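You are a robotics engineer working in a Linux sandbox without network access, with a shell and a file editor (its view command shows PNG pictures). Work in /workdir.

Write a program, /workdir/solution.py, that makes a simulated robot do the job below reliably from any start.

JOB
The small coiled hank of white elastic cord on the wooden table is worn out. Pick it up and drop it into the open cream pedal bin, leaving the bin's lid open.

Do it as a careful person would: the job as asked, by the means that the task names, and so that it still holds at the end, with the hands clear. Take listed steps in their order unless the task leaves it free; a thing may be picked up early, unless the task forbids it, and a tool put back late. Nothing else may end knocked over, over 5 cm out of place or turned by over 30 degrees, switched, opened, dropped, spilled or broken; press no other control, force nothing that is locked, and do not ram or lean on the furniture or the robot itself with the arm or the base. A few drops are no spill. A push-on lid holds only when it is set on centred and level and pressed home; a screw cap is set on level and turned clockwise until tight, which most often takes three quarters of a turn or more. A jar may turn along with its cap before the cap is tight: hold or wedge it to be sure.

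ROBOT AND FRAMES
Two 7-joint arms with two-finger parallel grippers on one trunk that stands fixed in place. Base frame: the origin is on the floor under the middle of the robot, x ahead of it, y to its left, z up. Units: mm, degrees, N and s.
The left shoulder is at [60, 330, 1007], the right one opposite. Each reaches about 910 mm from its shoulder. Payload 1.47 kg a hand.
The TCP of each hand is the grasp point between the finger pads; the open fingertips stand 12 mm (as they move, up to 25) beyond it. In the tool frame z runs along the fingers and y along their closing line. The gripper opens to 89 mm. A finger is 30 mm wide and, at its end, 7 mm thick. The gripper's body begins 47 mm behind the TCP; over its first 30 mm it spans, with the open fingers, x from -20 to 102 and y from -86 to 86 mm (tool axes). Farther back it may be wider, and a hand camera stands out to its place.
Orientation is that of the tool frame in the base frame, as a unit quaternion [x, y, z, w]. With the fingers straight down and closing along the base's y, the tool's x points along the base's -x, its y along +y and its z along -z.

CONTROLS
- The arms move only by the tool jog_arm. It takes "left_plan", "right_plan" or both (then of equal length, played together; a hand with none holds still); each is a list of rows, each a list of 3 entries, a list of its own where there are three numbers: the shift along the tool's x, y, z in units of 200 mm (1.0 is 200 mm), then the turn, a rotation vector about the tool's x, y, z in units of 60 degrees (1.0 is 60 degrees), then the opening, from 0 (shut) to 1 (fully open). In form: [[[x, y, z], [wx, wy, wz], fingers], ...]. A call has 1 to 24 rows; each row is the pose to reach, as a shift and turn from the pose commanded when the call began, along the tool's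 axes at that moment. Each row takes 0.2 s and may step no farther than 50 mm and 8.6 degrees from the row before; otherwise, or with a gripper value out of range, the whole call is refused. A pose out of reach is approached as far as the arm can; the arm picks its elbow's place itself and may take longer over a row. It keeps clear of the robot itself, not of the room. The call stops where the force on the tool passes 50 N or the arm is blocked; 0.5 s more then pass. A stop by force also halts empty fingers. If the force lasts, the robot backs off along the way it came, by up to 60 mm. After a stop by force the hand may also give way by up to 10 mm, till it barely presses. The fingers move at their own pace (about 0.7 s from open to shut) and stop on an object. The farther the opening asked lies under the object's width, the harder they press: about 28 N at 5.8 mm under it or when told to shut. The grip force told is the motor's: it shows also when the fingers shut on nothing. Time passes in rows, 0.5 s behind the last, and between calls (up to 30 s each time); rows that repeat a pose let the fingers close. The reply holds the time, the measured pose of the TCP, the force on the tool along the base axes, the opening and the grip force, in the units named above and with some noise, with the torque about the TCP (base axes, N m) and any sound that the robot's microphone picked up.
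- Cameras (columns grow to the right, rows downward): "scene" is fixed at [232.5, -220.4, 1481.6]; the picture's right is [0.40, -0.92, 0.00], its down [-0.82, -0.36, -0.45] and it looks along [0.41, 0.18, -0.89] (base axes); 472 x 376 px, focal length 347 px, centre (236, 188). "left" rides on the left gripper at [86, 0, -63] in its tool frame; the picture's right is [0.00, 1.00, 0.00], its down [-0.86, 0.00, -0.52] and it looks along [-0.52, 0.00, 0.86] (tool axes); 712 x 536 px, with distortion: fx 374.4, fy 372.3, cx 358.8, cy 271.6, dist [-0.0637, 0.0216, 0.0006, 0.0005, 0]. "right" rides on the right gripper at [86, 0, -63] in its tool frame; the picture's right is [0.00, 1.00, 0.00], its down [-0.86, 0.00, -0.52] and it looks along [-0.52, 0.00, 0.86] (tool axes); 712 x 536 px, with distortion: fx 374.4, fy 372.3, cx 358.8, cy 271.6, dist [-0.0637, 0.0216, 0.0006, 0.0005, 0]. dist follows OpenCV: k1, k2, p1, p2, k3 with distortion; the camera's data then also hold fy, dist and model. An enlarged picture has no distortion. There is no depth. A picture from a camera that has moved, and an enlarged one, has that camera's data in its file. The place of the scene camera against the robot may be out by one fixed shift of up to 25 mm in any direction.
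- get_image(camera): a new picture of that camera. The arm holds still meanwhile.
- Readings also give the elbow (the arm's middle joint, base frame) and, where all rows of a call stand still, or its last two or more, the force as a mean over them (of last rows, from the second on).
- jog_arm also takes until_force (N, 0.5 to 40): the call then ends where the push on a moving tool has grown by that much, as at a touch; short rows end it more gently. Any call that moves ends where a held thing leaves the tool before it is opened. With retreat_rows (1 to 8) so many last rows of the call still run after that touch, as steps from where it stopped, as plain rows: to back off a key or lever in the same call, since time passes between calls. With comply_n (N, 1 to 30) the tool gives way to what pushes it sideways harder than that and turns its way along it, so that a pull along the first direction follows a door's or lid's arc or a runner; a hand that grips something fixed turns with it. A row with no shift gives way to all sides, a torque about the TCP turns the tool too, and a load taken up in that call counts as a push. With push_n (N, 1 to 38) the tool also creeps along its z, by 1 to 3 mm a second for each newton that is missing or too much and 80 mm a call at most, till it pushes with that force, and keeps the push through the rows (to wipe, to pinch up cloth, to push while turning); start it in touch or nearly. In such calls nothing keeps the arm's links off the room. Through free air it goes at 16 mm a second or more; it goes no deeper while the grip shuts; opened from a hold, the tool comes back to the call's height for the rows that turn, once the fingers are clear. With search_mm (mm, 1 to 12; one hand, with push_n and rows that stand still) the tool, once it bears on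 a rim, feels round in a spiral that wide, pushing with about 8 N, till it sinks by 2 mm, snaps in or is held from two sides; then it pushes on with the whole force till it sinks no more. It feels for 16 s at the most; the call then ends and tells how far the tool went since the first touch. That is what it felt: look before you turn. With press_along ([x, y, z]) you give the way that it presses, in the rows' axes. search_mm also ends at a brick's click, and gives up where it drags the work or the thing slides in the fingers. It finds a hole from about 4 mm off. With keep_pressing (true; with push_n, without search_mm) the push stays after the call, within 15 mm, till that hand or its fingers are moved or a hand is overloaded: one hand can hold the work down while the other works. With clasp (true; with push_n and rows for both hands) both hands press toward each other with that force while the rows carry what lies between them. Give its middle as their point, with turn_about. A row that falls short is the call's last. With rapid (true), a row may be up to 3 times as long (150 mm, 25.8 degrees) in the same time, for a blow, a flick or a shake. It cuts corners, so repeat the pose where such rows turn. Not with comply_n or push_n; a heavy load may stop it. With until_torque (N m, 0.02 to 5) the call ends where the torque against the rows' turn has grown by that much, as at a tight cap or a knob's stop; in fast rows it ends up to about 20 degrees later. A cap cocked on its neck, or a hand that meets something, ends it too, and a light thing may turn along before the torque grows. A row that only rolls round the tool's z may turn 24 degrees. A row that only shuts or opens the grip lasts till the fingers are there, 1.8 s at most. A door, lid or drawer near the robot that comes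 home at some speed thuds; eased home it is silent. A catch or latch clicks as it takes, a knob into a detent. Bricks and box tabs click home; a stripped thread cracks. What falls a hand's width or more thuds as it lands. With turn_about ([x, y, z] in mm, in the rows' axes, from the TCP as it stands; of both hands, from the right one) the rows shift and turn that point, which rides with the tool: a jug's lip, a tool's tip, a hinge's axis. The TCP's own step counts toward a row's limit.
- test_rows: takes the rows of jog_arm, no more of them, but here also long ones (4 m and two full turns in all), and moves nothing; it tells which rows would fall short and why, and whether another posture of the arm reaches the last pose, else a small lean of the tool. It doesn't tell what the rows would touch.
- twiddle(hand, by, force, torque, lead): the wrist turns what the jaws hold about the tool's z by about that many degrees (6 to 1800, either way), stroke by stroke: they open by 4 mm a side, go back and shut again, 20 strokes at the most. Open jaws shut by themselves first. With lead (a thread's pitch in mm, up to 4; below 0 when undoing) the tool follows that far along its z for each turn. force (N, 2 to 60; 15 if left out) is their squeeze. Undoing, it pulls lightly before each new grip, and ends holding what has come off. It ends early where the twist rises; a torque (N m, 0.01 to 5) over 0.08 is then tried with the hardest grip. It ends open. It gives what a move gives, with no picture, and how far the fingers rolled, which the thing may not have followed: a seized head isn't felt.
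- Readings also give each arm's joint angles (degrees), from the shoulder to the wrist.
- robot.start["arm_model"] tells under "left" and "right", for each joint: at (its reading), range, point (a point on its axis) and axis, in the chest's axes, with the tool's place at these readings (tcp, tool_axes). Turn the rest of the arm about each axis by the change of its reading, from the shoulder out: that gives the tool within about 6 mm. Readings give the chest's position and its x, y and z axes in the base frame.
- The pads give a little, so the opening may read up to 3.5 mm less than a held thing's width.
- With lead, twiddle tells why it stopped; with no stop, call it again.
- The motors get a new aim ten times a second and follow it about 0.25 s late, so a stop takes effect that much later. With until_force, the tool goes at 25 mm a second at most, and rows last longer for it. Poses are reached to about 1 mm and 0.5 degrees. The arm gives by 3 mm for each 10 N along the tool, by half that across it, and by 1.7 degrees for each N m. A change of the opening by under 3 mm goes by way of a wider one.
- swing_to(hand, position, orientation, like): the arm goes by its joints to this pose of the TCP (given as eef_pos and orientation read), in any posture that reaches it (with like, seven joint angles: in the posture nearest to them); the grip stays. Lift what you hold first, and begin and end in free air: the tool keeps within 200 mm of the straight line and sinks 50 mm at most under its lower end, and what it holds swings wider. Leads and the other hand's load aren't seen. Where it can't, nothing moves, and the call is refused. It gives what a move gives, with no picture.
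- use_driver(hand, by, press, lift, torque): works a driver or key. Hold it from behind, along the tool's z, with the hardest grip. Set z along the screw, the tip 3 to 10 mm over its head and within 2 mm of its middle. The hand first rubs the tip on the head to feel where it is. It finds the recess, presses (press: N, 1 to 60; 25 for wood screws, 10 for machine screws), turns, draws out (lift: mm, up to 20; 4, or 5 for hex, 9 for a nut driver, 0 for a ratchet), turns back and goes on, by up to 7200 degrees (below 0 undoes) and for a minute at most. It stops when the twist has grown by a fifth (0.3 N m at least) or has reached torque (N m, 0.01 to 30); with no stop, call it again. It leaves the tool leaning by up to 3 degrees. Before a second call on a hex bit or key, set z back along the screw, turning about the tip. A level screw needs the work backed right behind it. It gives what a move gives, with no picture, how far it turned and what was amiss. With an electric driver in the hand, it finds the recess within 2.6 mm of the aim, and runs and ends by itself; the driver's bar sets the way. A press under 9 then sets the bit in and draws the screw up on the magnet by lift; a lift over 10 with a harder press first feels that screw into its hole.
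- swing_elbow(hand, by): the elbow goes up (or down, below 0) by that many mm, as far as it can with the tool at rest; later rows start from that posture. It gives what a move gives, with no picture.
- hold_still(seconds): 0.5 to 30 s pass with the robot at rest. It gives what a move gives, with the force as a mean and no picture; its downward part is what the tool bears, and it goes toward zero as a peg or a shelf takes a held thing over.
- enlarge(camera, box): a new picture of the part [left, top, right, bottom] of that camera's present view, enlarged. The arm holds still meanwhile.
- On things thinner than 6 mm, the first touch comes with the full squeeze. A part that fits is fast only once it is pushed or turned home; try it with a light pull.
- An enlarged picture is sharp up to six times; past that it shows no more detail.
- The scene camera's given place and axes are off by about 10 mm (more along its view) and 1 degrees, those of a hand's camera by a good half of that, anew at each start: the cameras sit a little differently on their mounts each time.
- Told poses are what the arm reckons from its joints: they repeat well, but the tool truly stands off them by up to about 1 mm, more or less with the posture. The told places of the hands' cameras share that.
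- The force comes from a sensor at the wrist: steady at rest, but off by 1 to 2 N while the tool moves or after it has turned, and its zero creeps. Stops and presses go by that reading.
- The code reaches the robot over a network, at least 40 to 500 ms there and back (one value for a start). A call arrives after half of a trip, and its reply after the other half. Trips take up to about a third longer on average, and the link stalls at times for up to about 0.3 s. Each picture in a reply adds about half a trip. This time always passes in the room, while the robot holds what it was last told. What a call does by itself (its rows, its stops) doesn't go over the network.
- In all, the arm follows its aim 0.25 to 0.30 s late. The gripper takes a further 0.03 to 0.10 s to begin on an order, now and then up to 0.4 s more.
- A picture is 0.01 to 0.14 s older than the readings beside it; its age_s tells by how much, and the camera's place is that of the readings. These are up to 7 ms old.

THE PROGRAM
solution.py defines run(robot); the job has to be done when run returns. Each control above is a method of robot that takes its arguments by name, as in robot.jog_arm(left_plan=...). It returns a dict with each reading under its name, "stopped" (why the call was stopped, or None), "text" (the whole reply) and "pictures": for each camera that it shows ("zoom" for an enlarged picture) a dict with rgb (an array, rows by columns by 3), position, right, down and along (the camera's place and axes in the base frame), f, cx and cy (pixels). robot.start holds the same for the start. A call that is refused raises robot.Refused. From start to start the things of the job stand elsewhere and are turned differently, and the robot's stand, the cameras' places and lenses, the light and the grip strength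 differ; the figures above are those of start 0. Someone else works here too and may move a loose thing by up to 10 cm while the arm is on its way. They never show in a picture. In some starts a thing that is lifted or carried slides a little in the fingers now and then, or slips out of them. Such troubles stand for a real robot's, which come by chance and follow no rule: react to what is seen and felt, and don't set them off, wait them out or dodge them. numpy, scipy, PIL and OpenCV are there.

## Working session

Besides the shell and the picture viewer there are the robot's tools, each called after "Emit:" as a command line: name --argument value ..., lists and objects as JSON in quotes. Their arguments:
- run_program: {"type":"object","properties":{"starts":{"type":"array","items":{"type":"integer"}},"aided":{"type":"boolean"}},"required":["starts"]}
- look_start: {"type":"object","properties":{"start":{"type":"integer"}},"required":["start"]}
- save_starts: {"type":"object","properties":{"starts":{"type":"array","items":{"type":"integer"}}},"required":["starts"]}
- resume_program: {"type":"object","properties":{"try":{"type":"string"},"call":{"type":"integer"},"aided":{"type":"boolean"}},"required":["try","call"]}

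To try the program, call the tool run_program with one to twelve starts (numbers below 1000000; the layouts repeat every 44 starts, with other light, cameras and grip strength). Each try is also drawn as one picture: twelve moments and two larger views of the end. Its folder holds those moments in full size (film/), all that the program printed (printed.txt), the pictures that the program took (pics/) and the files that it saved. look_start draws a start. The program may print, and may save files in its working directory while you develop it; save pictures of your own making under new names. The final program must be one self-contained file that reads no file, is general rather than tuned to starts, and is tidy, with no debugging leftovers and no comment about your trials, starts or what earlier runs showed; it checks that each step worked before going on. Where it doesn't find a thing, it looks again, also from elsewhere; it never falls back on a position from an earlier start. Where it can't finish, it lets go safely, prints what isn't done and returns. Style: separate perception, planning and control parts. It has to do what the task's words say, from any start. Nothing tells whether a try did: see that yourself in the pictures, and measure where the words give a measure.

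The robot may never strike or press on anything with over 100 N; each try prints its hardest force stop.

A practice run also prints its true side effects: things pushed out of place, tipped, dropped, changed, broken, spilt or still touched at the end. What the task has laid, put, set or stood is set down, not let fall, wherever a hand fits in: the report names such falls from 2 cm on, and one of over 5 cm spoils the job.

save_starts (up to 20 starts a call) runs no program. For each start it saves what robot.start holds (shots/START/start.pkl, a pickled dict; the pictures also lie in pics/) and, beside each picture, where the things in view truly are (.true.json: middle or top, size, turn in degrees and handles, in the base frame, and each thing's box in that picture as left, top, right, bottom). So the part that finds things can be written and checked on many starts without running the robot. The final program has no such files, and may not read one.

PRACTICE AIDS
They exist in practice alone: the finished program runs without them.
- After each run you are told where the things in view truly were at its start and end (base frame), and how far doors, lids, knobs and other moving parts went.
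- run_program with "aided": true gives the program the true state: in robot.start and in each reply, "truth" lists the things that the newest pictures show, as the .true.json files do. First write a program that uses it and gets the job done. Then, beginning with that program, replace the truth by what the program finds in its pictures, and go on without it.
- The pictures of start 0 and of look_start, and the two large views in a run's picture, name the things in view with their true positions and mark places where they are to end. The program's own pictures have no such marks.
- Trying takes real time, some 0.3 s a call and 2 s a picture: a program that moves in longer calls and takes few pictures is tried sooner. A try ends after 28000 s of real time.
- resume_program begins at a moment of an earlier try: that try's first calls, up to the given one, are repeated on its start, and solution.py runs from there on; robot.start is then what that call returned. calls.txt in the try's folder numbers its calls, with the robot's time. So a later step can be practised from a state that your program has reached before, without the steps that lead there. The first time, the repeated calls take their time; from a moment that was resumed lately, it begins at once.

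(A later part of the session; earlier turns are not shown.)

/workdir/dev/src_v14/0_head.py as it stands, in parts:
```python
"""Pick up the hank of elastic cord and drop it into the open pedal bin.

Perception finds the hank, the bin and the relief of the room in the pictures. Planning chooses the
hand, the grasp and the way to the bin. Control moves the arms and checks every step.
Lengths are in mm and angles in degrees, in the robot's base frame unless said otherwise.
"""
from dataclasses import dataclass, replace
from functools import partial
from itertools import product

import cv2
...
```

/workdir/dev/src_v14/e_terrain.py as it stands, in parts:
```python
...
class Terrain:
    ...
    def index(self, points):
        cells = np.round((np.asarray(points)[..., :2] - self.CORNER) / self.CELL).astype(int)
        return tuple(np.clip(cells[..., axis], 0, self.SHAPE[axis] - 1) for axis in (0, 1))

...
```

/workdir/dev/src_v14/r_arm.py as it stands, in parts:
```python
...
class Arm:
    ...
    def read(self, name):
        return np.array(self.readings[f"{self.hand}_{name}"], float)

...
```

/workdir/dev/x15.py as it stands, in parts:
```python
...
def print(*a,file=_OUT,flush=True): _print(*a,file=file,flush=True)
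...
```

```bash
cd /workdir && for s in 180 190 156 184 195 192 201; do echo "== $s"; awk '/^hand_over\(/{buf="";on=1} on{buf=buf"\n"substr($0,1,260)} /^hand_over -> False/{print buf; on=0} /^hand_over -> True/{on=0}' runs/074_start$s/trace.txt | grep -E "jog_arm|holds" | sed -E 's/el \[[^]]*\] q \[[^]]*\]//; s/q \[[^]]*\]//' | head -12; done
```

```text
== 180
  #65 t125.2 jog_arm left n15 [729.5, 75.6, 792.1] ask 23.6 gap 25.3 gf 0.1 F [-0.2, 0.6, -0.6]  stopped in row 7 (left hand): the held thing left the tool; the comman  || right [622.9, -50.1, 852.9] F [0.5, 0.5, 
    #66 t126.6 jog_arm left n2 [729.7, 74.4, 792.8] ask 23.6 gap 23.7 gf 0.0 F [-0.3, -1.1, 0.6]   
  holds(left) -> False
    #67 t127.8 jog_arm right n1 [623.0, -50.4, 852.9] ask 88.9 gap 88.8 gf 0.1 F [0.3, 0.2, 0.4]   
    #68 t130.1 jog_arm left n6 [757.1, 84.2, 794.1] ask 23.6 gap 23.7 gf 0.1 F [-0.2, -0.8, 0.9]   
    #69 t132.3 jog_arm left n2 [757.0, 84.4, 794.8] ask 23.6 gap 23.7 gf 0.1 F [-0.2, -0.9, 0.7]   
  holds(left) -> False
      #70 t133.7 jog_arm left n2 [757.0, 84.4, 794.7] ask 23.6 gap 23.7 gf 0.0 F [-0.3, -0.5, 0.8]   
    holds(left) -> False
      #71 t135.8 jog_arm left n3 [757.0, 84.4, 794.7] ask 55.0 gap 54.5 gf 0.1 F [-0.4, -0.8, 0.6]   
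      #72 t136.9 jog_arm left n1 [756.9, 84.4, 794.7] ask 55.0 gap 54.5 gf 0.0 F [-0.4, -0.8, 0.5]   
== 190
  #66 t104.0 jog_arm left n5 [748.8, 91.0, 800.9] ask 21.9 gap 25.1 gf 7.5 F [0.1, 0.1, 0.0]    || right [634.0, -109.5, 860.6] F [2.3, -0.6, 0.1] 
  #67 t108.9 jog_arm left n24 [736.3, 120.3, 844.5] ask 21.9 gap 22.0 gf 0.1 F [0.0, 4.0, 0.8]  stopped in row 22 (left hand): the held thing left the tool; the comma  || right [715.4, 45.7, 860.3] F [0.1, 1.9, 0.
    #68 t110.0 jog_arm left n2 [735.1, 113.5, 843.8] ask 21.9 gap 22.0 gf 0.1 F [-0.4, -0.1, -0.2]   
  holds(left) -> False
    #69 t111.6 jog_arm right n5 [633.4, -111.6, 859.9] ask 88.9 gap 88.7 gf 0.1 F [2.4, 0.0, -0.4]   
    #70 t113.6 jog_arm left n6 [731.5, 101.7, 814.6] ask 21.9 gap 22.0 gf 0.1 F [-0.2, 0.2, -0.1]   
    #71 t119.1 jog_arm left n24 [722.1, 25.4, 799.5] ask 21.9 gap 22.0 gf 0.0 F [0.2, 0.3, 0.2]   
    #72 t120.1 jog_arm left n2 [722.1, 25.2, 799.7] ask 21.9 gap 22.0 gf 0.1 F [-0.3, 0.2, 0.0]   
  holds(left) -> False
      #73 t121.2 jog_arm left n2 [722.1, 25.2, 799.7] ask 21.9 gap 22.0 gf 0.0 F [0.0, 0.1, 0.2]   
    holds(left) -> False
      #74 t122.8 jog_arm left n3 [722.1, 25.2, 799.7] ask 55.0 gap 54.9 gf 0.1 F [-0.3, 0.2, 0.1]   
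== 156
  #80 t120.7 jog_arm left n9 [708.9, 28.0, 803.3] ask 22.1 gap 21.2 gf 0.1 F [0.5, 2.3, 1.3]  stopped in row 5 (left hand): the held thing left the tool; the comman  || right [657.4, -75.1, 863.3] F [1.1, -2.8, -1
    #81 t122.3 jog_arm left n2 [708.4, 27.8, 803.5] ask 22.1 gap 22.0 gf 0.0 F [0.2, 0.1, 0.2]   
  holds(left) -> False
    #82 t123.3 jog_arm right n1 [656.8, -76.9, 863.6] ask 88.9 gap 88.8 gf 0.0 F [1.1, -2.8, -0.5]   
    #83 t124.8 jog_arm left n4 [719.2, 100.9, 805.4] ask 22.1 gap 22.0 gf 0.0 F [0.0, -0.3, 0.6]   
    #84 t125.9 jog_arm left n2 [719.2, 100.9, 805.0] ask 22.1 gap 22.0 gf 0.0 F [0.2, -0.2, -0.2]   
  holds(left) -> False
      #85 t126.9 jog_arm left n2 [719.2, 100.9, 805.1] ask 22.1 gap 22.0 gf 0.0 F [0.1, -0.2, -0.2]   
    holds(left) -> False
      #86 t128.6 jog_arm left n3 [719.2, 101.0, 805.1] ask 55.0 gap 55.2 gf 0.1 F [0.1, -0.1, -0.1]   
      #87 t129.4 jog_arm left n1 [719.2, 101.0, 805.1] ask 55.0 gap 55.2 gf 0.0 F [0.2, -0.1, -0.1]   
  #138 t225.6 jog_arm left n2 [643.7, 133.9, 863.7] ask 88.9 gap 88.8 gf 0.0 F [1.5, 1.0, 4.1]    || right [716.9, 17.0, 805.2] F [-0.4, 0.2, 0.2] 
== 184
  #61 t100.9 jog_arm left n18 [757.8, 138.3, 804.5] ask 23.7 gap 22.8 gf 0.0 F [0.0, 0.2, 0.1]  stopped in row 9 (left hand): the held thing left the tool; the comman  || right [692.9, -12.3, 867.5] F [-0.3, -0.8,
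    #62 t102.0 jog_arm left n2 [757.7, 138.3, 803.6] ask 23.7 gap 22.8 gf 0.0 F [0.4, 0.3, -0.3]   
  holds(left) -> False
    #63 t103.0 jog_arm right n1 [693.0, -12.1, 867.6] ask 88.9 gap 88.9 gf 0.0 F [-0.5, -0.4, 0.1]   
    #64 t105.3 jog_arm left n8 [733.4, 209.1, 802.5] ask 23.7 gap 22.8 gf 0.1 F [-0.6, -1.1, -0.6]   
    #65 t106.4 jog_arm left n2 [735.6, 210.8, 803.6] ask 23.7 gap 22.8 gf 0.0 F [-0.3, 0.3, 0.0]   
  holds(left) -> False
      #66 t107.5 jog_arm left n2 [735.6, 210.8, 803.6] ask 23.7 gap 22.8 gf 0.0 F [0.0, 0.2, 0.1]   
    holds(left) -> False
      #67 t109.2 jog_arm left n3 [735.6, 210.8, 803.6] ask 55.0 gap 54.7 gf 0.1 F [-0.5, 0.4, -0.2]   
      #68 t110.1 jog_arm left n1 [735.6, 210.8, 803.6] ask 55.0 gap 54.7 gf 0.0 F [-0.3, 0.1, 0.2]   
== 195
  #70 t104.7 jog_arm left n4 [805.5, 184.7, 790.9] ask 21.9 gap 25.2 gf 7.6 F [-0.5, 0.3, 0.5]    || right [670.3, 10.8, 853.3] F [-3.4, 0.8, -1.5] 
  #71 t109.5 jog_arm left n24 [733.3, 150.4, 815.6] ask 21.9 gap 22.1 gf 0.0 F [0.7, 2.8, 1.2]  stopped in row 21 (left hand): the held thing left the tool; the comma  || right [701.6, 58.2, 852.2] F [-3.4,
    #72 t110.5 jog_arm left n2 [733.8, 148.0, 816.0] ask 21.9 gap 22.1 gf 0.0 F [0.4, 1.1, 0.0]   
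  holds(left) -> False
    #73 t111.8 jog_arm right n2 [669.5, 10.3, 854.2] ask 88.9 gap 88.8 gf 0.1 F [-3.9, 0.6, -1.2]   
    #74 t117.2 jog_arm left n23 [788.7, 115.3, 791.9] ask 21.9 gap 21.6 gf 0.1 F [-0.2, 0.0, 0.0]   
    #75 t118.2 jog_arm left n2 [788.7, 115.0, 792.0] ask 21.9 gap 22.1 gf 0.1 F [-0.2, 0.1, 0.2]   
  holds(left) -> False
      #76 t119.2 jog_arm left n2 [788.7, 115.0, 792.0] ask 21.9 gap 22.1 gf 0.0 F [-0.3, 0.0, 0.2]   
    holds(left) -> False
      #77 t120.9 jog_arm left n3 [788.7, 115.0, 792.0] ask 55.0 gap 54.8 gf 0.0 F [-0.1, 0.2, 0.2]   
      #78 t121.7 jog_arm left n1 [788.7, 115.0, 792.0] ask 55.0 gap 54.8 gf 0.0 F [-0.3, 0.0, 0.3]   
== 192
  #77 t141.1 jog_arm left n22 [740.1, 63.1, 804.1] ask 22.8 gap 22.1 gf 0.0 F [0.7, 0.0, 0.1]  stopped in row 13 (left hand): the held thing left the tool; the comma  || right [660.0, -95.8, 859.6] F [-1.4,
    #78 t142.3 jog_arm left n2 [739.6, 63.1, 804.5] ask 22.8 gap 22.1 gf 0.0 F [0.0, 0.2, 0.2]   
  holds(left) -> False
    #79 t143.3 jog_arm right n1 [660.1, -95.6, 859.6] ask 88.9 gap 89.0 gf 0.1 F [-1.5, 1.7, 0.2]   
    #80 t146.6 jog_arm left n12 [833.9, 214.4, 802.1] ask 22.8 gap 22.1 gf 0.0 F [0.6, 0.6, -0.4]   
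    #81 t147.8 jog_arm left n2 [833.8, 214.3, 801.9] ask 22.8 gap 22.1 gf 0.1 F [0.2, 0.1, -0.4]   
  holds(left) -> False
      #82 t149.0 jog_arm left n2 [833.8, 214.3, 801.8] ask 22.8 gap 22.1 gf 0.0 F [0.3, 0.1, -0.5]   
    holds(left) -> False
      #83 t150.8 jog_arm left n3 [833.8, 214.3, 801.8] ask 55.0 gap 54.7 gf 0.0 F [0.3, 0.1, -0.5]   
      #84 t151.8 jog_arm left n1 [833.8, 214.3, 801.8] ask 55.0 gap 54.7 gf 0.1 F [0.3, 0.1, -0.4]   
== 201
  #79 t136.3 jog_arm left n4 [833.3, 179.6, 800.2] ask 20.0 gap 22.6 gf 7.0 F [0.8, -0.1, -0.4]    || right [598.7, 43.2, 861.2] F [1.2, 0.3, 1.9] 
  #80 t139.0 jog_arm left n24 [741.7, 93.7, 801.3] ask 20.0 gap 19.5 gf 0.1 F [1.0, -1.4, -0.1]  stopped in row 10 (left hand): the held thing left the tool; the comma  || right [598.5, 42.8, 861.5] F [1.6, -0.3, 
    #81 t140.2 jog_arm left n2 [742.6, 94.3, 801.7] ask 20.0 gap 19.5 gf 0.1 F [1.6, -0.4, -0.4]   
  holds(left) -> False
    #82 t141.1 jog_arm right n1 [598.3, 44.3, 860.5] ask 88.9 gap 88.9 gf 0.1 F [1.0, -0.1, 1.9]   
    #83 t144.7 jog_arm left n13 [833.8, 188.0, 797.7] ask 20.0 gap 19.5 gf 0.0 F [0.1, 0.1, 0.0]   
    #84 t145.8 jog_arm left n2 [833.7, 187.7, 797.8] ask 20.0 gap 19.5 gf 0.0 F [0.0, 0.2, -0.1]   
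  holds(left) -> False
      #85 t147.0 jog_arm left n2 [833.7, 187.7, 797.8] ask 20.0 gap 19.5 gf 0.0 F [0.1, 0.1, -0.1]   
    holds(left) -> False
      #86 t148.7 jog_arm left n3 [833.8, 187.1, 796.8] ask 55.0 gap 55.0 gf 0.1 F [0.0, 0.0, -0.1]   
      #87 t149.7 jog_arm left n1 [833.8, 187.1, 796.8] ask 55.0 gap 55.0 gf 0.0 F [0.2, -0.1, 0.1]   
```

View /workdir/runs/074_start160/film.png

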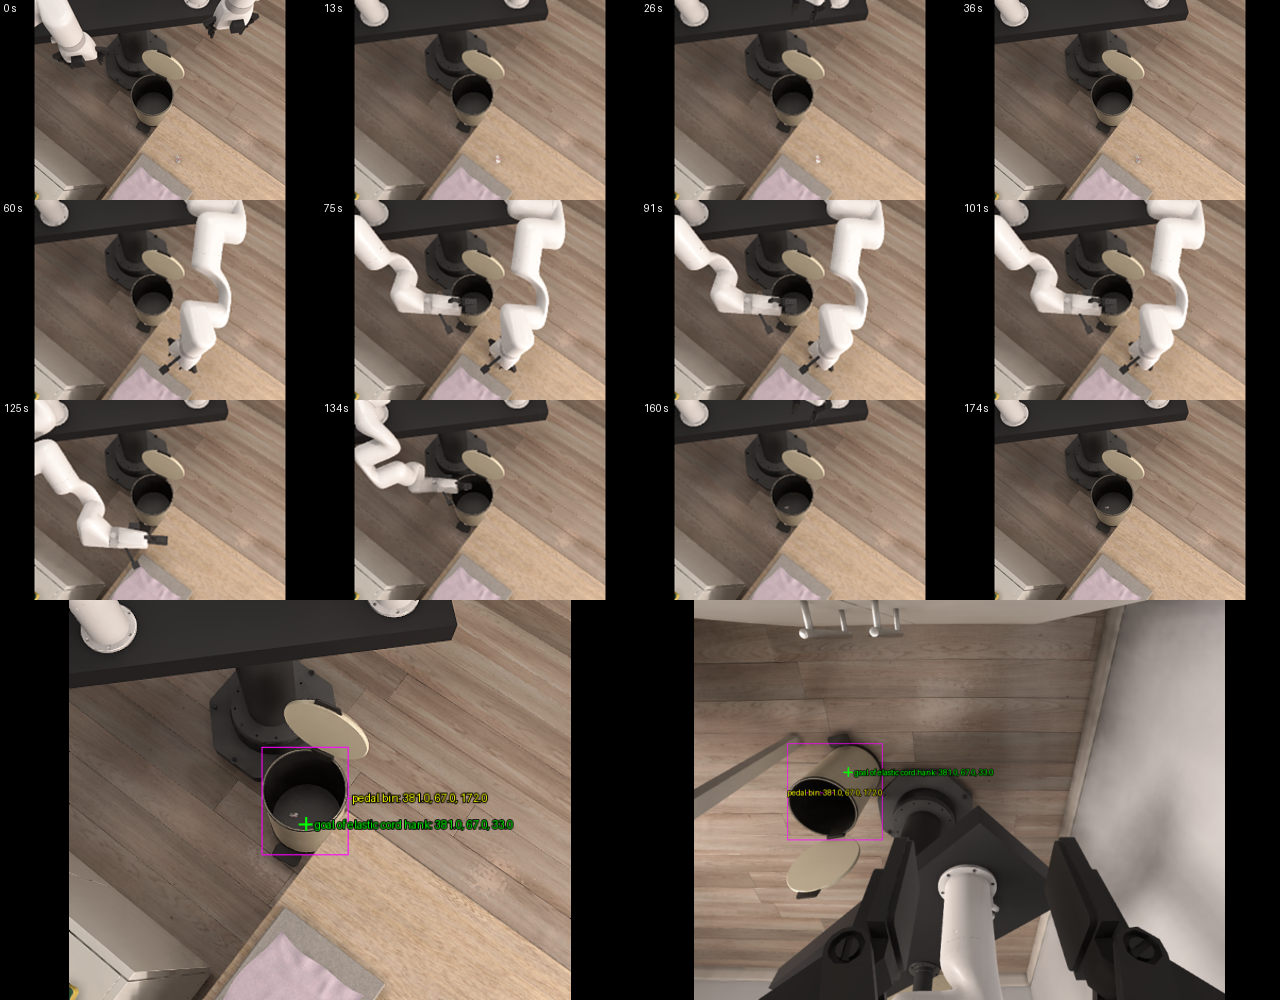

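```bash
cd /workdir && cat src/a_view.py src/b_stereo.py src/c_hank.py src/d_bin.py src/e_terrain.py; cat build.sh
```

```text
# ---------------------------------------------------------------------------------------------- perception

class View:
    """A picture with its camera. A hand camera's view also has the tool's frame, its gap and its mounting error."""

    def __init__(self, picture, tool=None, gap=OPEN_GAP, shift=(0.0, 0.0, 0.0)):
        self.rgb = np.ascontiguousarray(picture["rgb"])
        self.axes = np.array([picture["right"], picture["down"], picture["along"]], float)
        self.frame = Frame(np.array(picture["position"], float), self.axes.T)  # as told
        self.focal = np.array([picture["f"], picture.get("fy", picture["f"])], float)
        self.centre = np.array([picture["cx"], picture["cy"]], float)
        self.dist = np.array(picture.get("dist", np.zeros(5)), float)
        self.size = np.array(self.rgb.shape[1::-1])
        self.tool, self.gap, self.shift = tool, gap, np.array(shift, float)

    @property
    def origin(self):
        return self.frame.carry(self.shift)

    def project(self, points):
        """Pixels of base-frame points, far outside the picture for those behind or beside the lens."""
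        local = (np.asarray(points, float) - self.origin) @ self.axes.T
        depth = np.maximum(local[..., 2], 0.2 * np.hypot(local[..., 0], local[..., 1]) + 1e-6)
        x, y = local[..., 0] / depth, local[..., 1] / depth
        r2 = np.minimum(x * x + y * y, 2)  # the lens model holds only within the picture
        k1, k2, p1, p2, k3 = self.dist
        gain = 1 + r2 * (k1 + r2 * (k2 + r2 * k3))
        u = x * gain + 2 * p1 * x * y + p2 * (r2 + 2 * x * x)
        v = y * gain + 2 * p2 * x * y + p1 * (r2 + 2 * y * y)
        return np.stack([u, v], -1) * self.focal + self.centre

    def sample(self, image, points):
        """Values of an image of this view at a two-dimensional array of base-frame points."""
        return cv2.remap(image, self.project(points).astype(np.float32), None, cv2.INTER_LINEAR,
                         borderMode=cv2.BORDER_REPLICATE)

    def colours(self, points):
        return self.sample(self.rgb.astype(np.float32), points)

    def shows(self, points, margin=1.5):
        """Which of a two-dimensional array of points lie in the picture and not behind the camera's own hand."""
        mask = np.zeros(self.rgb.shape[:2], np.uint8)
        mask[2:-2, 2:-2] = 255
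        if self.tool is not None:
            inner, half = self.gap / 2 - margin, FINGER_WIDTH / 2 + margin
            end = tip_beyond(self.gap) + margin
            section = [(inner, end), (inner + 8 + 2 * margin, end), (inner + 16 + 2 * margin, -6),
                       (inner + 45, -30), (inner, -30)]
            fingers = [[(x, side * y, z) for x in (half, -half) for y, z in section] for side in (1, -1)]
            palm = [(x, y, z) for x in (-20, 22 + margin) for y in (-75, 75) for z in (-44, -60)]
            for part in (*fingers, palm):
                cv2.fillConvexPoly(mask, cv2.convexHull(self.project(self.tool.carry(part)).astype(np.int32)), 0)
        return self.sample(mask, points) == 255


def mounting_error(views):
    """How far a hand camera sits from its told place, along the picture's axes, or None if that isn't clear.

    It is the shift that best lays the outline of the opened fingertips on their dark image in these views.
    """
    view = views[-1]
    brightest = np.max([np.log(other.rgb.mean(2, dtype=np.float32) + 10) for other in views], axis=0)
    brightest = cv2.GaussianBlur(brightest, (0, 0), 1.0)
    pad, back, front = OPEN_GAP / 2, OPEN_GAP / 2 + 7.5, 12.0
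    edges = np.array([((x, pad, TIP_OPEN - 0.5), (0, -1, 0)) for x in np.linspace(-11, 9, 6)]
                     + [((front, y, TIP_OPEN), (0.7, 0, 0.7)) for y in np.linspace(pad + 2.5, back - 1, 6)]
                     + [((front, back, z), (0, 1, 0)) for z in np.linspace(TIP_OPEN - 11, TIP_OPEN - 2, 4)])
    points, outward = np.concatenate([edges, edges * (1, -1, 1)]).transpose(1, 0, 2)
    shift, contrast = np.zeros(3), 0.0
    for reach, step, depth in ((18, 1.2, 1.2), (1.5, 0.25, 0.6)):
        offsets = np.arange(-reach, reach + step / 2, step)
        shifts = shift + np.stack(np.meshgrid(offsets, offsets, offsets), -1).reshape(-1, 3)
        moved = ((shifts - view.shift) @ view.axes)[:, None]
        outside, inside = (view.sample(brightest, view.tool.carry(points + way * outward) - moved)
                           for way in (depth, -depth))
        contrasts = np.minimum(outside - inside, 1.3).mean(1)
        shift, contrast = shifts[contrasts.argmax()], contrasts.max()
    return shift if contrast > 0.3 else None


def stereo_points(first, second):
    """Surface points from two views of a hand camera that moved to its right between them."""
    base = np.linalg.norm(second.origin - first.origin)
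    right = (second.origin - first.origin) / base
    down = np.cross(first.axes[2], right)
    down /= np.linalg.norm(down)
    focal, (width, height), reach = first.focal[0], first.size, 144
    u, v = np.meshgrid(np.arange(width + reach, dtype=np.float32), np.arange(height, dtype=np.float32))
    rays = np.stack([u - reach - width / 2, v - height / 2, np.full_like(u, focal)], -1) / focal
    rays = rays @ np.array([right, down, np.cross(right, down)])
    pair = [cv2.GaussianBlur(view.colours(view.origin + rays), (0, 0), 0.8) for view in (first, second)]
    matcher = cv2.StereoSGBM_create(0, reach, 7, P1=600, P2=5000, disp12MaxDiff=1, preFilterCap=31, uniquenessRatio=12,
                                    speckleWindowSize=250, speckleRange=1, mode=cv2.STEREO_SGBM_MODE_HH)
    disparity = matcher.compute(*(image.astype(np.uint8) for image in pair)).astype(np.float32) / 16
    points = first.origin + rays * (focal * base / np.maximum(disparity, 1))[..., None]

    # Blank surfaces match anywhere, so only sizeable patches of matches whose fine detail agrees are kept.
    a, b = (grey - cv2.GaussianBlur(grey, (0, 0), 4) for grey in (image.mean(2) for image in pair))
    b = cv2.remap(b, u - disparity, v, cv2.INTER_LINEAR)
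    ab, aa, bb = (cv2.blur(product, (13, 13)) for product in (a * b, a * a, b * b))
    sound = (ab > 0.6 * np.sqrt(np.abs(aa * bb))) & first.shows(points, margin=3) & second.shows(points, margin=3)
    patches, _ = cv2.filterSpeckles((16 * disparity * sound).astype(np.int16), 0, 400, 32)
    return points[patches > 16 * 4]


def turned(shape, yaw, side):
    return shape[..., :1] * level(yaw) + side * shape[..., 1:] * level(yaw + 90)


@dataclass
class Hank:
    centre: np.ndarray
    yaw: float
    side: int  # 1 the usual way up, -1 turned over
    score: float = 0.0
    surroundings: np.ndarray = None  # surface points round it; None for bare table

    @property
    def outline(self):
        return self.centre + turned(HANK_OUTLINE, self.yaw, self.side)

    @property
    def ground(self):
        return self.centre[2] - HANK_THICKNESS / 2

    def relief(self, places):
        """How far the surface at these places near the hank stands above the ground that it lies on."""
        if self.surroundings is None:
            return np.zeros(places.shape[:-1])
        nearest = cKDTree(self.surroundings[:, :2]).query(places[..., :2], k=15)[1]
        return np.median(self.surroundings[nearest, 2], axis=-1) - self.ground

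    def width(self, direction):
        return float(np.ptp(self.outline @ level(direction)))

    def lies_as(self, other, distance):
        return (span(self.centre, other.centre) < distance and self.side == other.side
                and abs(wrap(self.yaw - other.yaw)) < 15)


def pinkness(colours):
    return np.log(colours.astype(np.float32) + 15) @ np.float32([1, -2, 1])


def pink_spots(view, around, radius, count, least_strength):
    """Places and strengths of spots of the band's size, on the level of `around`, that are pinker than all round."""
    step = max(radius / 400, 0.6)
    grid = level_grid(around, radius, step)
    pink = cv2.GaussianBlur(pinkness(view.colours(grid)), (0, 0), 1.5 / step)
    reach = round(10 / step)
    ring = cv2.circle(np.zeros((2 * reach + 1,) * 2, np.uint8), (reach, reach), reach, 1)
    background = np.maximum(cv2.dilate(pink, ring), np.median(pinkness(view.rgb)))
    strength = (pink - background) * (view.shows(grid) & (span(grid, around) < radius))
    peaks = (strength == ndimage.maximum_filter(strength, 3 * reach)) & (strength > least_strength)
    return sorted(zip(grid[peaks], strength[peaks]), key=lambda spot: -spot[1])[:count]


def fit_hank(view, spot):
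    """Best pose of the hank's outline round a pink spot.

    The score is the share of the outline's pattern that colour and texture explain, whatever the hank lies on.
    """
    step, slack = 0.5, 7
    grid = level_grid(spot, 27, step)
    colours = view.colours(grid)
    log = np.log(cv2.GaussianBlur(colours, (0, 0), 1.2) + 15)
    detail = np.abs(np.log(colours[..., 1] + 15) - log[..., 1])
    features = np.dstack([log, np.sqrt(cv2.GaussianBlur(detail, (0, 0), 1.5))])
    used = (span(grid, spot) > 4.5) & (span(grid, spot) < 27) & view.shows(grid)
    if used.sum() < 4000:
        return Hank(spot, 0.0, 1)
    samples = features[used] - features[used].mean(0)
    spread, directions = np.linalg.eigh(samples.T @ samples / len(samples))
    planes = np.zeros((5, *used.shape), np.float32)
    planes[:4, used] = (samples @ directions / np.sqrt(spread + 2e-5)).T
    planes[4] = used
    middle = len(used) // 2 - slack

    def fit(yaw, side):
        pattern = np.zeros((2 * middle + 1,) * 2, np.float32)
        corners = turned(HANK_OUTLINE - HANK_BAND, yaw, side)[:, :2] / step + middle
        cv2.fillPoly(pattern, [np.round(corners * 16).astype(np.int32)], 1.0, shift=4)
        means = np.array([cv2.matchTemplate(plane, pattern, cv2.TM_CCORR) for plane in planes]) / len(samples)
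        scores = (means[:4] ** 2).sum(0) / np.maximum(means[4] * (1 - means[4]), 0.06)
        row, column = np.unravel_index(scores.argmax(), scores.shape)
        band = spot + step * np.array([column - slack, row - slack, 0])
        return Hank(band - turned(HANK_BAND, yaw, side), yaw, side, float(scores.max()))

    best = max((fit(yaw, side) for yaw in range(0, 360, 12) for side in (1, -1)), key=lambda hank: hank.score)
    return max((fit(best.yaw + turn, best.side) for turn in range(-8, 9, 2)), key=lambda hank: hank.score)


def tint(view, hank):
    """How far the colour within the outline is from that of white cord."""
    inner = hank.centre + np.array([0.5, 0.65, 0.8])[:, None, None] * (hank.outline - hank.centre)
    return float(np.median(np.abs(pinkness(view.colours(inner)))))


def find_hank(view, around, radius):
    """The hank within `radius` of `around`, lying on that level, or None; a vivid band makes up for a poor outline."""
    hanks = []
    for spot, strength in pink_spots(view, around, radius, 4, 0.07):
        hank = fit_hank(view, spot)
        if hank.score - max(tint(view, hank) - 0.1, 0) > np.interp(strength, *LEAST_SCORES.T):
            hanks.append(hank)
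    return max(hanks, key=lambda hank: hank.score, default=None)


@dataclass
class Bin:
    centre: np.ndarray  # the middle of the rim
    lid_side: float = None  # bearing of the upright lid from there; None where furniture hides it

    @property
    def rim(self):
        return self.centre + BIN_RADIUS * level(np.arange(0, 360, 3.0))

    @property
    def bottom(self):
        return at_height(self.centre, BIN_BOTTOM + HANK_THICKNESS / 2)

    @property
    def lid_edge(self):
        if self.lid_side is None:
            return np.empty((0, 3))
        turn = np.radians(np.arange(-20, 201, 3))[:, None]
        middle = at_height(self.centre + LID_OFFSET * level(self.lid_side), LID_LEVEL)
        return middle + BIN_RADIUS * (np.cos(turn) * level(self.lid_side + 90) + np.sin(turn) * UP)


def bin_mouths(view, around, radius, least_score):
    """Middles of dark discs as wide and as high as the bin's mouth, the most convincing first."""
    step, pad = 4.0, 40
    grid = level_grid(at_height(around, BIN_HEIGHT), radius + pad * step, step)
    shown = view.shows(grid)
    light = np.log(cv2.GaussianBlur(view.colours(grid).mean(2), (0, 0), 0.7) + 8)
    dark = np.clip((np.log(np.percentile(view.rgb, 85)) - light - 0.7) / 0.6, 0, 1)

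    def beside(image, angle, distance):
        x, y = pad + np.round(level(angle)[:2] * distance / step).astype(int)
        return image[y:y + len(image) - 2 * pad, x:x + len(image) - 2 * pad]

    total, count = 0.0, 0
    for angle in np.arange(0, 360, 7.5):
        inside = np.max([beside(light, angle, BIN_RADIUS - inset) for inset in (14, 24)], axis=0)
        outside = np.max([beside(light, angle, BIN_RADIUS + outset) for outset in (-2, 2, 8)], axis=0)
        visible = beside(shown, angle, BIN_RADIUS - 24) & beside(shown, angle, BIN_RADIUS + 8)
        total = total + visible * np.clip((outside - inside) / 0.7, 0, 1) * beside(dark, angle, BIN_RADIUS - 19)
        count = count + visible
    scores = cv2.GaussianBlur(total / np.maximum(count, 30), (0, 0), 0.8)
    peaks = (scores == ndimage.maximum_filter(scores, 41)) & (scores > least_score)
    return list(grid[pad:-pad, pad:-pad][peaks][np.argsort(-scores[peaks])])


def confirm_bin(centre, points):
    """The bin with its lid's side, if the surface points show a raised rim round this mouth."""
    near = points[span(points, centre) < 2 * BIN_RADIUS]
    on_rim = (np.abs(span(near, centre) - BIN_RADIUS) < 25) & (np.abs(near[:, 2] - BIN_HEIGHT) < 60)
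    if on_rim.sum() < 300:
        return None
    weights = (1, 1, 0.4)
    raised = cKDTree(near[near[:, 2] > BIN_HEIGHT + 50] * weights)

    def support(option):
        return np.clip(1 - raised.query(option.lid_edge * weights)[0] / 40, 0, 1).mean()

    best = max((Bin(centre, float(side)) for side in range(0, 360, 3)), key=support)
    return best if support(best) > 0.4 else Bin(centre)


def band_shows_in(bin_, view):
    return len(pink_spots(view, bin_.bottom, BIN_RADIUS, 1, 0.18)) > 0


def cord_has_come_into(bin_, before, after):
    """Whether something bright has appeared on the bin's bottom, off the shiny bar, between views from one place."""
    grid = level_grid(bin_.bottom, BIN_RADIUS, 0.5)
    old, new = (cv2.GaussianBlur(np.log(view.colours(grid).mean(2) + 8), (0, 0), 1.0) for view in (before, after))
    inside = (span(grid, bin_.bottom) < BIN_RADIUS - 5) & before.shows(grid) & after.shows(grid)
    widened = cv2.dilate(old, np.ones((5, 5)))
    dull, gain = widened < np.median(old) + 0.4, new - widened - np.median(new - old)
    return np.count_nonzero(inside & dull & (gain > 0.2)) > 40


def hank_on_ground(view, points, around):
    """The hank in a view from above, at the height that the surface points give to the ground round it, or None."""
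    hank = find_hank(view, around, 400)
    if hank is None:
        return None
    points = points[(span(points, hank.centre) < 100) & (np.abs(points[:, 2] - around[2]) < 80)]
    heights = points[span(points, hank.centre) < 40, 2]
    if len(heights) < 100:
        return None
    hank = find_hank(view, at_height(hank.centre, np.median(heights) + HANK_THICKNESS / 2), 60)
    return hank and replace(hank, surroundings=points)


def table_plane(points, height):
    """Slopes and offset of the bare table top near this height, or None if the points show too little of it."""
    flat = points[np.abs(points[:, 2] - height) < 30][::7]
    if len(flat) < 4000:
        return None
    terms = np.c_[flat[:, :2], np.ones(len(flat))]
    errors = flat[:, 2] - np.percentile(flat[:, 2], 25)
    for tolerance in (5, 4, 3, 3, 2):
        close = np.abs(errors) < tolerance
        plane = np.linalg.lstsq(terms[close], flat[close, 2], rcond=None)[0]
        errors = flat[:, 2] - terms @ plane
    return plane


def table_level(points, hank):
    """Height of the bare table top at the hank, which may lie higher, on something else."""
    plane = table_plane(points, hank.ground)
    return hank.ground if plane is None else float(hank.centre[:2] @ plane[:2] + plane[2])


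def levelled(points, table_height):
    """The points, set so that the table top is level and at this height if they show enough of it."""
    plane = table_plane(points, table_height)
    return points if plane is None else points + (table_height - points[:, :2] @ plane[:2] - plane[2])[:, None] * UP


class Terrain:
    """A height map of the room in front of the robot; everything counts as solid down to the floor."""
    CELL = 10.0
    CORNER = np.array([0.0, -1000.0])
    SHAPE = (140, 200)
    OWN_TRUNK = 210.0  # what lies behind this x is the robot itself
    OWN_BEAM = (140.0, 460.0, 740.0)  # that the arms stand on: its front, half its width and its top
    BRINK = 100.0  # a hank that slips nearer than this to the table's edge may bounce off it

    def __init__(self, clouds, bin_, table_height):
        self.bin, self.tight_spot = bin_, None
        self.cells = np.stack([*(np.indices(self.SHAPE) * self.CELL + self.CORNER[:, None, None]),
                               np.full(self.SHAPE, table_height)], -1)
        self.top = np.zeros(self.SHAPE)
        self.bare = np.zeros(self.SHAPE, bool)
        for points in clouds:
            self._add(levelled(points[points[:, 0] > self.OWN_TRUNK], table_height), table_height)
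        self.table = self._convex_part(np.abs(self.top - table_height) < 25)
        self.top[self.table] = np.maximum(self.top[self.table], table_height)
        self.bare = ndimage.binary_closing(self.bare, iterations=3) & self.table & (self.top < table_height + 8)
        # Blank furniture shows only here and there, so what rises from the floor counts as taller than the table.
        risen = (self.top > 100) & (self.top < table_height - 100) & (self.depth_in(~self.table) > 60)
        self.top[ndimage.binary_opening(risen)] = table_height + 100
        front, half_width, height = self.OWN_BEAM
        self.top[(self.cells[..., 0] <= front) & (np.abs(self.cells[..., 1]) <= half_width)] = height
        for edge in (bin_.rim, bin_.lid_edge):
            np.maximum.at(self.top, self.index(edge), edge[:, 2])
        self._sphere_floors = {}

    def index(self, points):
        cells = np.round((np.asarray(points)[..., :2] - self.CORNER) / self.CELL).astype(int)
        return tuple(np.clip(cells[..., axis], 0, self.SHAPE[axis] - 1) for axis in (0, 1))

    def _add(self, points, table_height):
        """Enter one cloud, apart from the bin, whose shape is known."""
        points = points[(span(points, self.bin.centre) > 220) | (points[:, 2] > LID_LEVEL + BIN_RADIUS + 50)]
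        cell = np.ravel_multi_index(self.index(points), self.SHAPE)
        order = np.lexsort((-points[:, 2], cell))
        cells, first, count = np.unique(cell[order], return_index=True, return_counts=True)
        cells, tops = cells[count > 8], points[order[first[count > 8] + 8], 2]
        self.top.flat[cells] = np.maximum(self.top.flat[cells], tops)
        self.bare.flat[cells] |= np.abs(tops - table_height) < 5

    def _convex_part(self, mask):
        labels, count = ndimage.label(ndimage.binary_opening(mask))
        hull = np.zeros(self.SHAPE, np.uint8)
        if count:
            largest = labels == 1 + np.bincount(labels.ravel())[1:].argmax()
            cv2.fillConvexPoly(hull, cv2.convexHull(cv2.findNonZero(largest.astype(np.uint8))), 1)
        return hull > 0

    def _lowest_centres(self, radius):
        if radius not in self._sphere_floors:
            reach = int(radius / self.CELL)
            squares = radius ** 2 - (self.CELL ** 2 * (np.indices((2 * reach + 1,) * 2) - reach) ** 2).sum(0)
            self._sphere_floors[radius] = ndimage.grey_dilation(self.top, footprint=squares > 0,
                                                                structure=np.sqrt(np.abs(squares)))
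        return self._sphere_floors[radius]

    def clears(self, spheres):
        """Where all these spheres stay off everything; round the tight spot they give up most of their margin."""
        verdicts = []
        for centres, radius in spheres:
            cells, heights = self.index(centres), centres[..., 2]
            clear = heights > self._lowest_centres(radius)[cells]
            if self.tight_spot is not None:
                clear |= (span(centres, self.tight_spot) < 100) & (heights > self._lowest_centres(radius - 15)[cells])
            verdicts.append(clear)
        return np.all(verdicts, axis=0)

    def depth_in(self, region):
        return ndimage.distance_transform_edt(region) * self.CELL

    def slip_risk(self):
        """How bad it is if the hank slips above each cell: harmless on bare table or in the bin, worst on the floor."""
        risk = np.interp(self.depth_in(self.table), (10, 50, self.BRINK), (1.0, 0.35, 0.06))
        risk += self.table * np.interp(self.depth_in(self.bare | ~self.table), (20, 60), (0.2, 0))
        return np.where(span(self.cells, self.bin.centre) < BIN_RADIUS - 30, 0.06, risk)


#!/bin/sh
cd /workdir
cat src/*.py > solution.py
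[ "$1" = dbg ] && cat dev/dbg.py >> solution.py
[ -n "$2" ] && cat "$2" >> solution.py
python -m py_compile solution.py && rm -rf __pycache__ && wc -l solution.py
```

```bash
cd /workdir && cat src/*.py > /tmp/all.py && awk 'length>120{print FILENAME": "FNR": "length}' src/*.py; python - <<'E'
import ast,re,collections
s=open('/tmp/all.py').read()
t=ast.parse(s)
names=[]
for n in ast.walk(t):
    if isinstance(n,(ast.FunctionDef,ast.ClassDef)): names.append(n.name)
for n in t.body:
    if isinstance(n,ast.Assign):
        for x in n.targets:
            names+= [y.id for y in ast.walk(x) if isinstance(y,ast.Name)]
    if isinstance(n,(ast.Import,ast.ImportFrom)): names+=[a.asname or a.name for a in n.names]
for n in names:
    if len(re.findall(r'\b'+re.escape(n)+r'\b',s))<2: print('unused',n)
attrs=set(re.findall(r'self\.(\w+)',s))
for a in attrs:
    if len(re.findall(r'\.'+a+r'\b',s))<2: print('attr once',a)
E
python -m pyflakes /tmp/all.py 2>&1 | head
```

```text
attr once OWN_BEAM
attr once _add
attr once look_for_hank
attr once attempt
attr once reach_for
attr once nudge
attr once hand_over
attr once likely_places
attr once stand_by
attr once MOST_MISSES
attr once bin_bottom
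attr once choose_plan
attr once bin_is_in_place
attr once pick_up
attr once MOST_ATTEMPTS
attr once find_bin
attr once _convex_part
attr once _graze
attr once OWN_TRUNK
attr once relay
python3.13: No module named pyflakes
```

```bash
cd /workdir && python - <<'E'
p='src/0_head.py'
s=open(p).read()
a=s[:s.index('from dataclasses')]
b='''"""Pick up the hank of elastic cord and drop it into the open pedal bin.

One hand pinches the hank by its rim and, still over the table, lays it between the level pads of the other hand.
That hand carries it across the floor and tips it into the bin from low above the mouth.

Perception finds the hank, the bin and the relief of the room in the pictures. Planning chooses the hands, the grasp,
the place of the handover and the way to the bin. Control moves the arms and checks every step.
Lengths are in mm and angles in degrees, in the robot's base frame unless said otherwise.
"""
'''
open(p,'w').write(s.replace(a,b))
E
./build.sh dbg
```

```text
1600 solution.py
```

Emit:
run_program --starts '[220,221,222,225,226,229,230,231,232,237,238,240]'

```text
start 220: the program ran to its end; ended at 266 s after 150 calls; force stops 0; side effects: none; picture: runs/075_start220/film.png
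truly, at the start (base frame, mm): elastic cord hank middle [692.0, 70.0, 753.0], turned -63.0 degrees; pedal bin middle [522.0, -218.0, 172.0], turned -109.0 degrees
truly, at the end (base frame, mm): elastic cord hank middle [536.0, -216.0, 26.0], turned 119.0 degrees; pedal bin middle [522.0, -218.0, 172.0], turned -109.0 degrees
truly, parts that move: pedal bin lid turns from 0 (shut) to 94 (open) degrees: 94 at the start, 94 to 94 on the way, 94 at the end; left craft cupboard door turns from 0 (shut) to 108 (open) degrees: 0 at the start, 0 to 0 on the way, 0 at the end
Done: the hank lies in the bin.

start 221: the program ran to its end; ended at 316 s after 193 calls; force stops 0; side effects: none; picture: runs/075_start221/film.png
truly, at the start (base frame, mm): elastic cord hank middle [675.0, 309.0, 753.0], turned -128.0 degrees; pedal bin middle [340.0, -431.0, 172.0], turned 28.0 degrees; tailor's chalk middle [711.0, 532.0, 753.0], turned -70.0 degrees; right bead box latch middle [673.0, 916.0, 756.0], turned to 70.0 degrees (shut 0.0, open 70.0); felt offcut middle [822.0, 664.0, 758.0], its own corners [[806.0, 696.0, 757.0], [804.0, 634.0, 757.0], [843.0, 632.0, 758.0], [839.0, 692.0, 758.0]], 100% lying open; felt offcut middle [829.0, 678.0, 754.0], its own corners [[790.0, 712.0, 753.0], [788.0, 612.0, 753.0], [862.0, 610.0, 755.0], [861.0, 752.0, 755.0]], 100% lying open; felt offcut middle [835.0, 657.0, 756.0], its own corners [[808.0, 690.0, 756.0], [812.0, 618.0, 755.0], [862.0, 620.0, 757.0], [850.0, 693.0, 757.0]], 100% lying open; felt offcut middle [841.0, 677.0, 753.0], its own corners [[771.0, 761.0, 751.0], [796.0, 586.0, 751.0], [914.0, 602.0, 754.0], [875.0, 773.0, 753.0]], 100% lying open
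truly, at the end (base frame, mm): elastic cord hank middle [336.0, -467.0, 26.0], turned -168.0 degrees; pedal bin middle [340.0, -431.0, 172.0], turned 28.0 degrees
truly, parts that move: right bead box latch turns from 0 (shut) to 70 (open) degrees: 70 at the start, 70 to 70 on the way, 70 at the end; die press lever turns from 0 (shut) to 36 (open) degrees: -0 at the start, -0 to -0 on the way, -0 at the end; pedal bin lid turns from 0 (shut) to 94 (open) degrees: 94 at the start, 94 to 94 on the way, 94 at the end; pedal turns from 0 (shut) to 6 (open) degrees: -0 at the start, -0 to -0 on the way, -0 at the end
Done: the hank lies in the bin.

start 222: the program ran to its end; ended at 194 s after 104 calls; force stops 0; side effects: none; picture: runs/075_start222/film.png
truly, at the start (base frame, mm): elastic cord hank middle [627.0, -39.0, 753.0], turned -151.0 degrees; pedal bin middle [407.0, -91.0, 172.0], turned 49.0 degrees; sponge middle [769.0, -515.0, 816.0]; cotton square middle [855.0, -100.0, 763.0], its own corners [[853.0, 46.0, 764.0], [715.0, -90.0, 763.0], [852.0, -231.0, 763.0], [991.0, -96.0, 763.0]], 100% lying open; wool pressing mat middle [861.0, -100.0, 756.0], turned -135.0 degrees
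truly, at the end (base frame, mm): elastic cord hank middle [395.0, -182.0, 26.0], turned 74.0 degrees; pedal bin middle [407.0, -91.0, 172.0], turned 49.0 degrees
truly, parts that move: pedal bin lid turns from 0 (shut) to 94 (open) degrees: 94 at the start, 94 to 94 on the way, 94 at the end
Done: the hank lies in the bin.

start 225: the program ran to its end; ended at 175 s after 103 calls; force stops 0; side effects: none; picture: runs/075_start225/film.png
truly, at the start (base frame, mm): elastic cord hank middle [825.0, 250.0, 753.0], turned 1.0 degrees; pedal bin middle [373.0, -226.0, 172.0], turned -91.0 degrees; sponge middle [805.0, -479.0, 816.0]; cotton square middle [890.0, -64.0, 763.0], its own corners [[888.0, 81.0, 764.0], [751.0, -54.0, 763.0], [888.0, -196.0, 763.0], [1026.0, -60.0, 763.0]], 100% lying open
truly, at the end (base frame, mm): elastic cord hank middle [444.0, -277.0, 27.0], turned 121.0 degrees; pedal bin middle [373.0, -226.0, 172.0], turned -91.0 degrees
truly, parts that move: pedal bin lid turns from 0 (shut) to 94 (open) degrees: 94 at the start, 94 to 94 on the way, 94 at the end; left craft cupboard door turns from 0 (shut) to 108 (open) degrees: 0 at the start, 0 to 0 on the way, 0 at the end
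Done: the hank lies in the bin.

start 226: the program ran to its end; ended at 229 s after 121 calls; force stops 0; side effects: none; picture: runs/075_start226/film.png
truly, at the start (base frame, mm): elastic cord hank middle [718.0, 149.0, 753.0], turned -60.0 degrees; pedal bin middle [619.0, -290.0, 172.0], turned -144.0 degrees; cotton square middle [926.0, -100.0, 763.0], its own corners [[924.0, 46.0, 764.0], [786.0, -90.0, 763.0], [923.0, -231.0, 763.0], [1061.0, -96.0, 763.0]], 100% lying open
truly, at the end (base frame, mm): elastic cord hank middle [614.0, -282.0, 27.0], turned -103.0 degrees; pedal bin middle [619.0, -290.0, 172.0], turned -144.0 degrees
truly, parts that move: pedal bin lid turns from 0 (shut) to 94 (open) degrees: 94 at the start, 94 to 94 on the way, 94 at the end; left craft cupboard door turns from 0 (shut) to 108 (open) degrees: 0 at the start, 0 to 0 on the way, 0 at the end
Done: the hank lies in the bin.

start 229: the program ran to its end; ended at 237 s after 120 calls; force stops 0; side effects: none; picture: runs/075_start229/film.png
truly, at the start (base frame, mm): elastic cord hank middle [748.0, 154.0, 753.0], turned 166.0 degrees; pedal bin middle [569.0, -218.0, 172.0], turned 22.0 degrees
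truly, at the end (base frame, mm): elastic cord hank middle [489.0, -247.0, 26.0], turned 87.0 degrees; pedal bin middle [569.0, -218.0, 172.0], turned 22.0 degrees
truly, parts that move: pedal bin lid turns from 0 (shut) to 94 (open) degrees: 94 at the start, 94 to 94 on the way, 94 at the end; left craft cupboard door turns from 0 (shut) to 108 (open) degrees: 0 at the start, 0 to 0 on the way, 0 at the end
Done: the hank lies in the bin.

start 230: the program ran to its end; ended at 415 s after 207 calls; force stops 0; side effects: none; picture: runs/075_start230/film.png
truly, at the start (base frame, mm): elastic cord hank middle [745.0, 79.0, 753.0], turned 104.0 degrees; pedal bin middle [423.0, -79.0, 172.0], turned 70.0 degrees
truly, at the end (base frame, mm): elastic cord hank middle [472.0, -144.0, 27.0], turned 65.0 degrees; pedal bin middle [423.0, -79.0, 172.0], turned 70.0 degrees
truly, parts that move: pedal bin lid turns from 0 (shut) to 94 (open) degrees: 94 at the start, 94 to 94 on the way, 94 at the end
Done: the hank lies in the bin.

start 231: the program ran to its end; ended at 196 s after 116 calls; force stops 0; side effects: none; picture: runs/075_start231/film.png
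truly, at the start (base frame, mm): elastic cord hank middle [600.0, 325.0, 753.0], turned 13.0 degrees; pedal bin middle [514.0, -362.0, 172.0], turned 134.0 degrees
truly, at the end (base frame, mm): elastic cord hank middle [556.0, -302.0, 27.0], turned -27.0 degrees; pedal bin middle [514.0, -362.0, 172.0], turned 134.0 degrees
truly, parts that move: die press lever turns from 0 (shut) to 36 (open) degrees: -0 at the start, -0 to -0 on the way, -0 at the end; pedal bin lid turns from 0 (shut) to 94 (open) degrees: 94 at the start, 94 to 94 on the way, 94 at the end
Done: the hank lies in the bin.

start 232: the program ran to its end; ended at 213 s after 117 calls; force stops 0; side effects: none; picture: runs/075_start232/film.png
truly, at the start (base frame, mm): elastic cord hank middle [821.0, 285.0, 753.0], turned -13.0 degrees; pedal bin middle [416.0, -187.0, 172.0], turned -79.0 degrees; cotton square middle [926.0, -100.0, 763.0], its own corners [[924.0, 46.0, 764.0], [786.0, -90.0, 763.0], [923.0, -231.0, 763.0], [1061.0, -96.0, 763.0]], 100% lying open; wool pressing mat middle [932.0, -100.0, 756.0], turned -135.0 degrees; sponge middle [840.0, -515.0, 816.0]
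truly, at the end (base frame, mm): elastic cord hank middle [359.0, -186.0, 27.0], turned 88.0 degrees; pedal bin middle [416.0, -187.0, 172.0], turned -79.0 degrees
truly, parts that move: die press lever turns from 0 (shut) to 36 (open) degrees: -0 at the start, -0 to -0 on the way, -0 at the end; pedal bin lid turns from 0 (shut) to 94 (open) degrees: 94 at the start, 94 to 94 on the way, 94 at the end; left craft cupboard door turns from 0 (shut) to 108 (open) degrees: 0 at the start, 0 to 0 on the way, 0 at the end
Done: the hank lies in the bin.

start 237: the program ran to its end; ended at 239 s after 150 calls; force stops 0; side effects: none; picture: runs/075_start237/film.png
truly, at the start (base frame, mm): elastic cord hank middle [907.0, 287.0, 753.0], turned -4.0 degrees; pedal bin middle [465.0, -297.0, 172.0], turned 86.0 degrees
truly, at the end (base frame, mm): elastic cord hank middle [470.0, -316.0, 27.0], turned -169.0 degrees; pedal bin middle [465.0, -297.0, 172.0], turned 87.0 degrees
truly, parts that move: pedal bin lid turns from 0 (shut) to 94 (open) degrees: 94 at the start, 94 to 94 on the way, 94 at the end; left craft cupboard door turns from 0 (shut) to 108 (open) degrees: 0 at the start, 0 to 0 on the way, 0 at the end; right craft cupboard door turns from 0 (shut) to 108 (open) degrees: 0 at the start, 0 to 0 on the way, 0 at the end
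Done: the hank lies in the bin.

start 238: the program ran to its end; ended at 217 s after 122 calls; force stops 0; side effects: none; picture: runs/075_start238/film.png
truly, at the start (base frame, mm): elastic cord hank middle [791.0, 227.0, 753.0], turned 121.0 degrees; pedal bin middle [397.0, 86.0, 172.0], turned 10.0 degrees
truly, at the end (base frame, mm): elastic cord hank middle [348.0, 94.0, 27.0], turned 150.0 degrees; pedal bin middle [397.0, 86.0, 172.0], turned 10.0 degrees
truly, parts that move: pedal bin lid turns from 0 (shut) to 94 (open) degrees: 94 at the start, 94 to 94 on the way, 94 at the end
Done: the hank lies in the bin.

start 240: the program ran to its end; ended at 158 s after 95 calls; force stops 0; side effects: none; picture: runs/075_start240/film.png
truly, at the start (base frame, mm): elastic cord hank middle [735.0, 221.0, 753.0], turned -144.0 degrees; pedal bin middle [501.0, -143.0, 172.0], turned 117.0 degrees; sponge middle [875.0, -479.0, 816.0]
truly, at the end (base frame, mm): elastic cord hank middle [559.0, -129.0, 26.0], turned -3.0 degrees; pedal bin middle [501.0, -143.0, 172.0], turned 117.0 degrees
truly, parts that move: pedal bin lid turns from 0 (shut) to 94 (open) degrees: 94 at the start, 94 to 94 on the way, 94 at the end; left craft cupboard door turns from 0 (shut) to 108 (open) degrees: 0 at the start, 0 to 0 on the way, 0 at the end
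Done: the hank lies in the bin.
```

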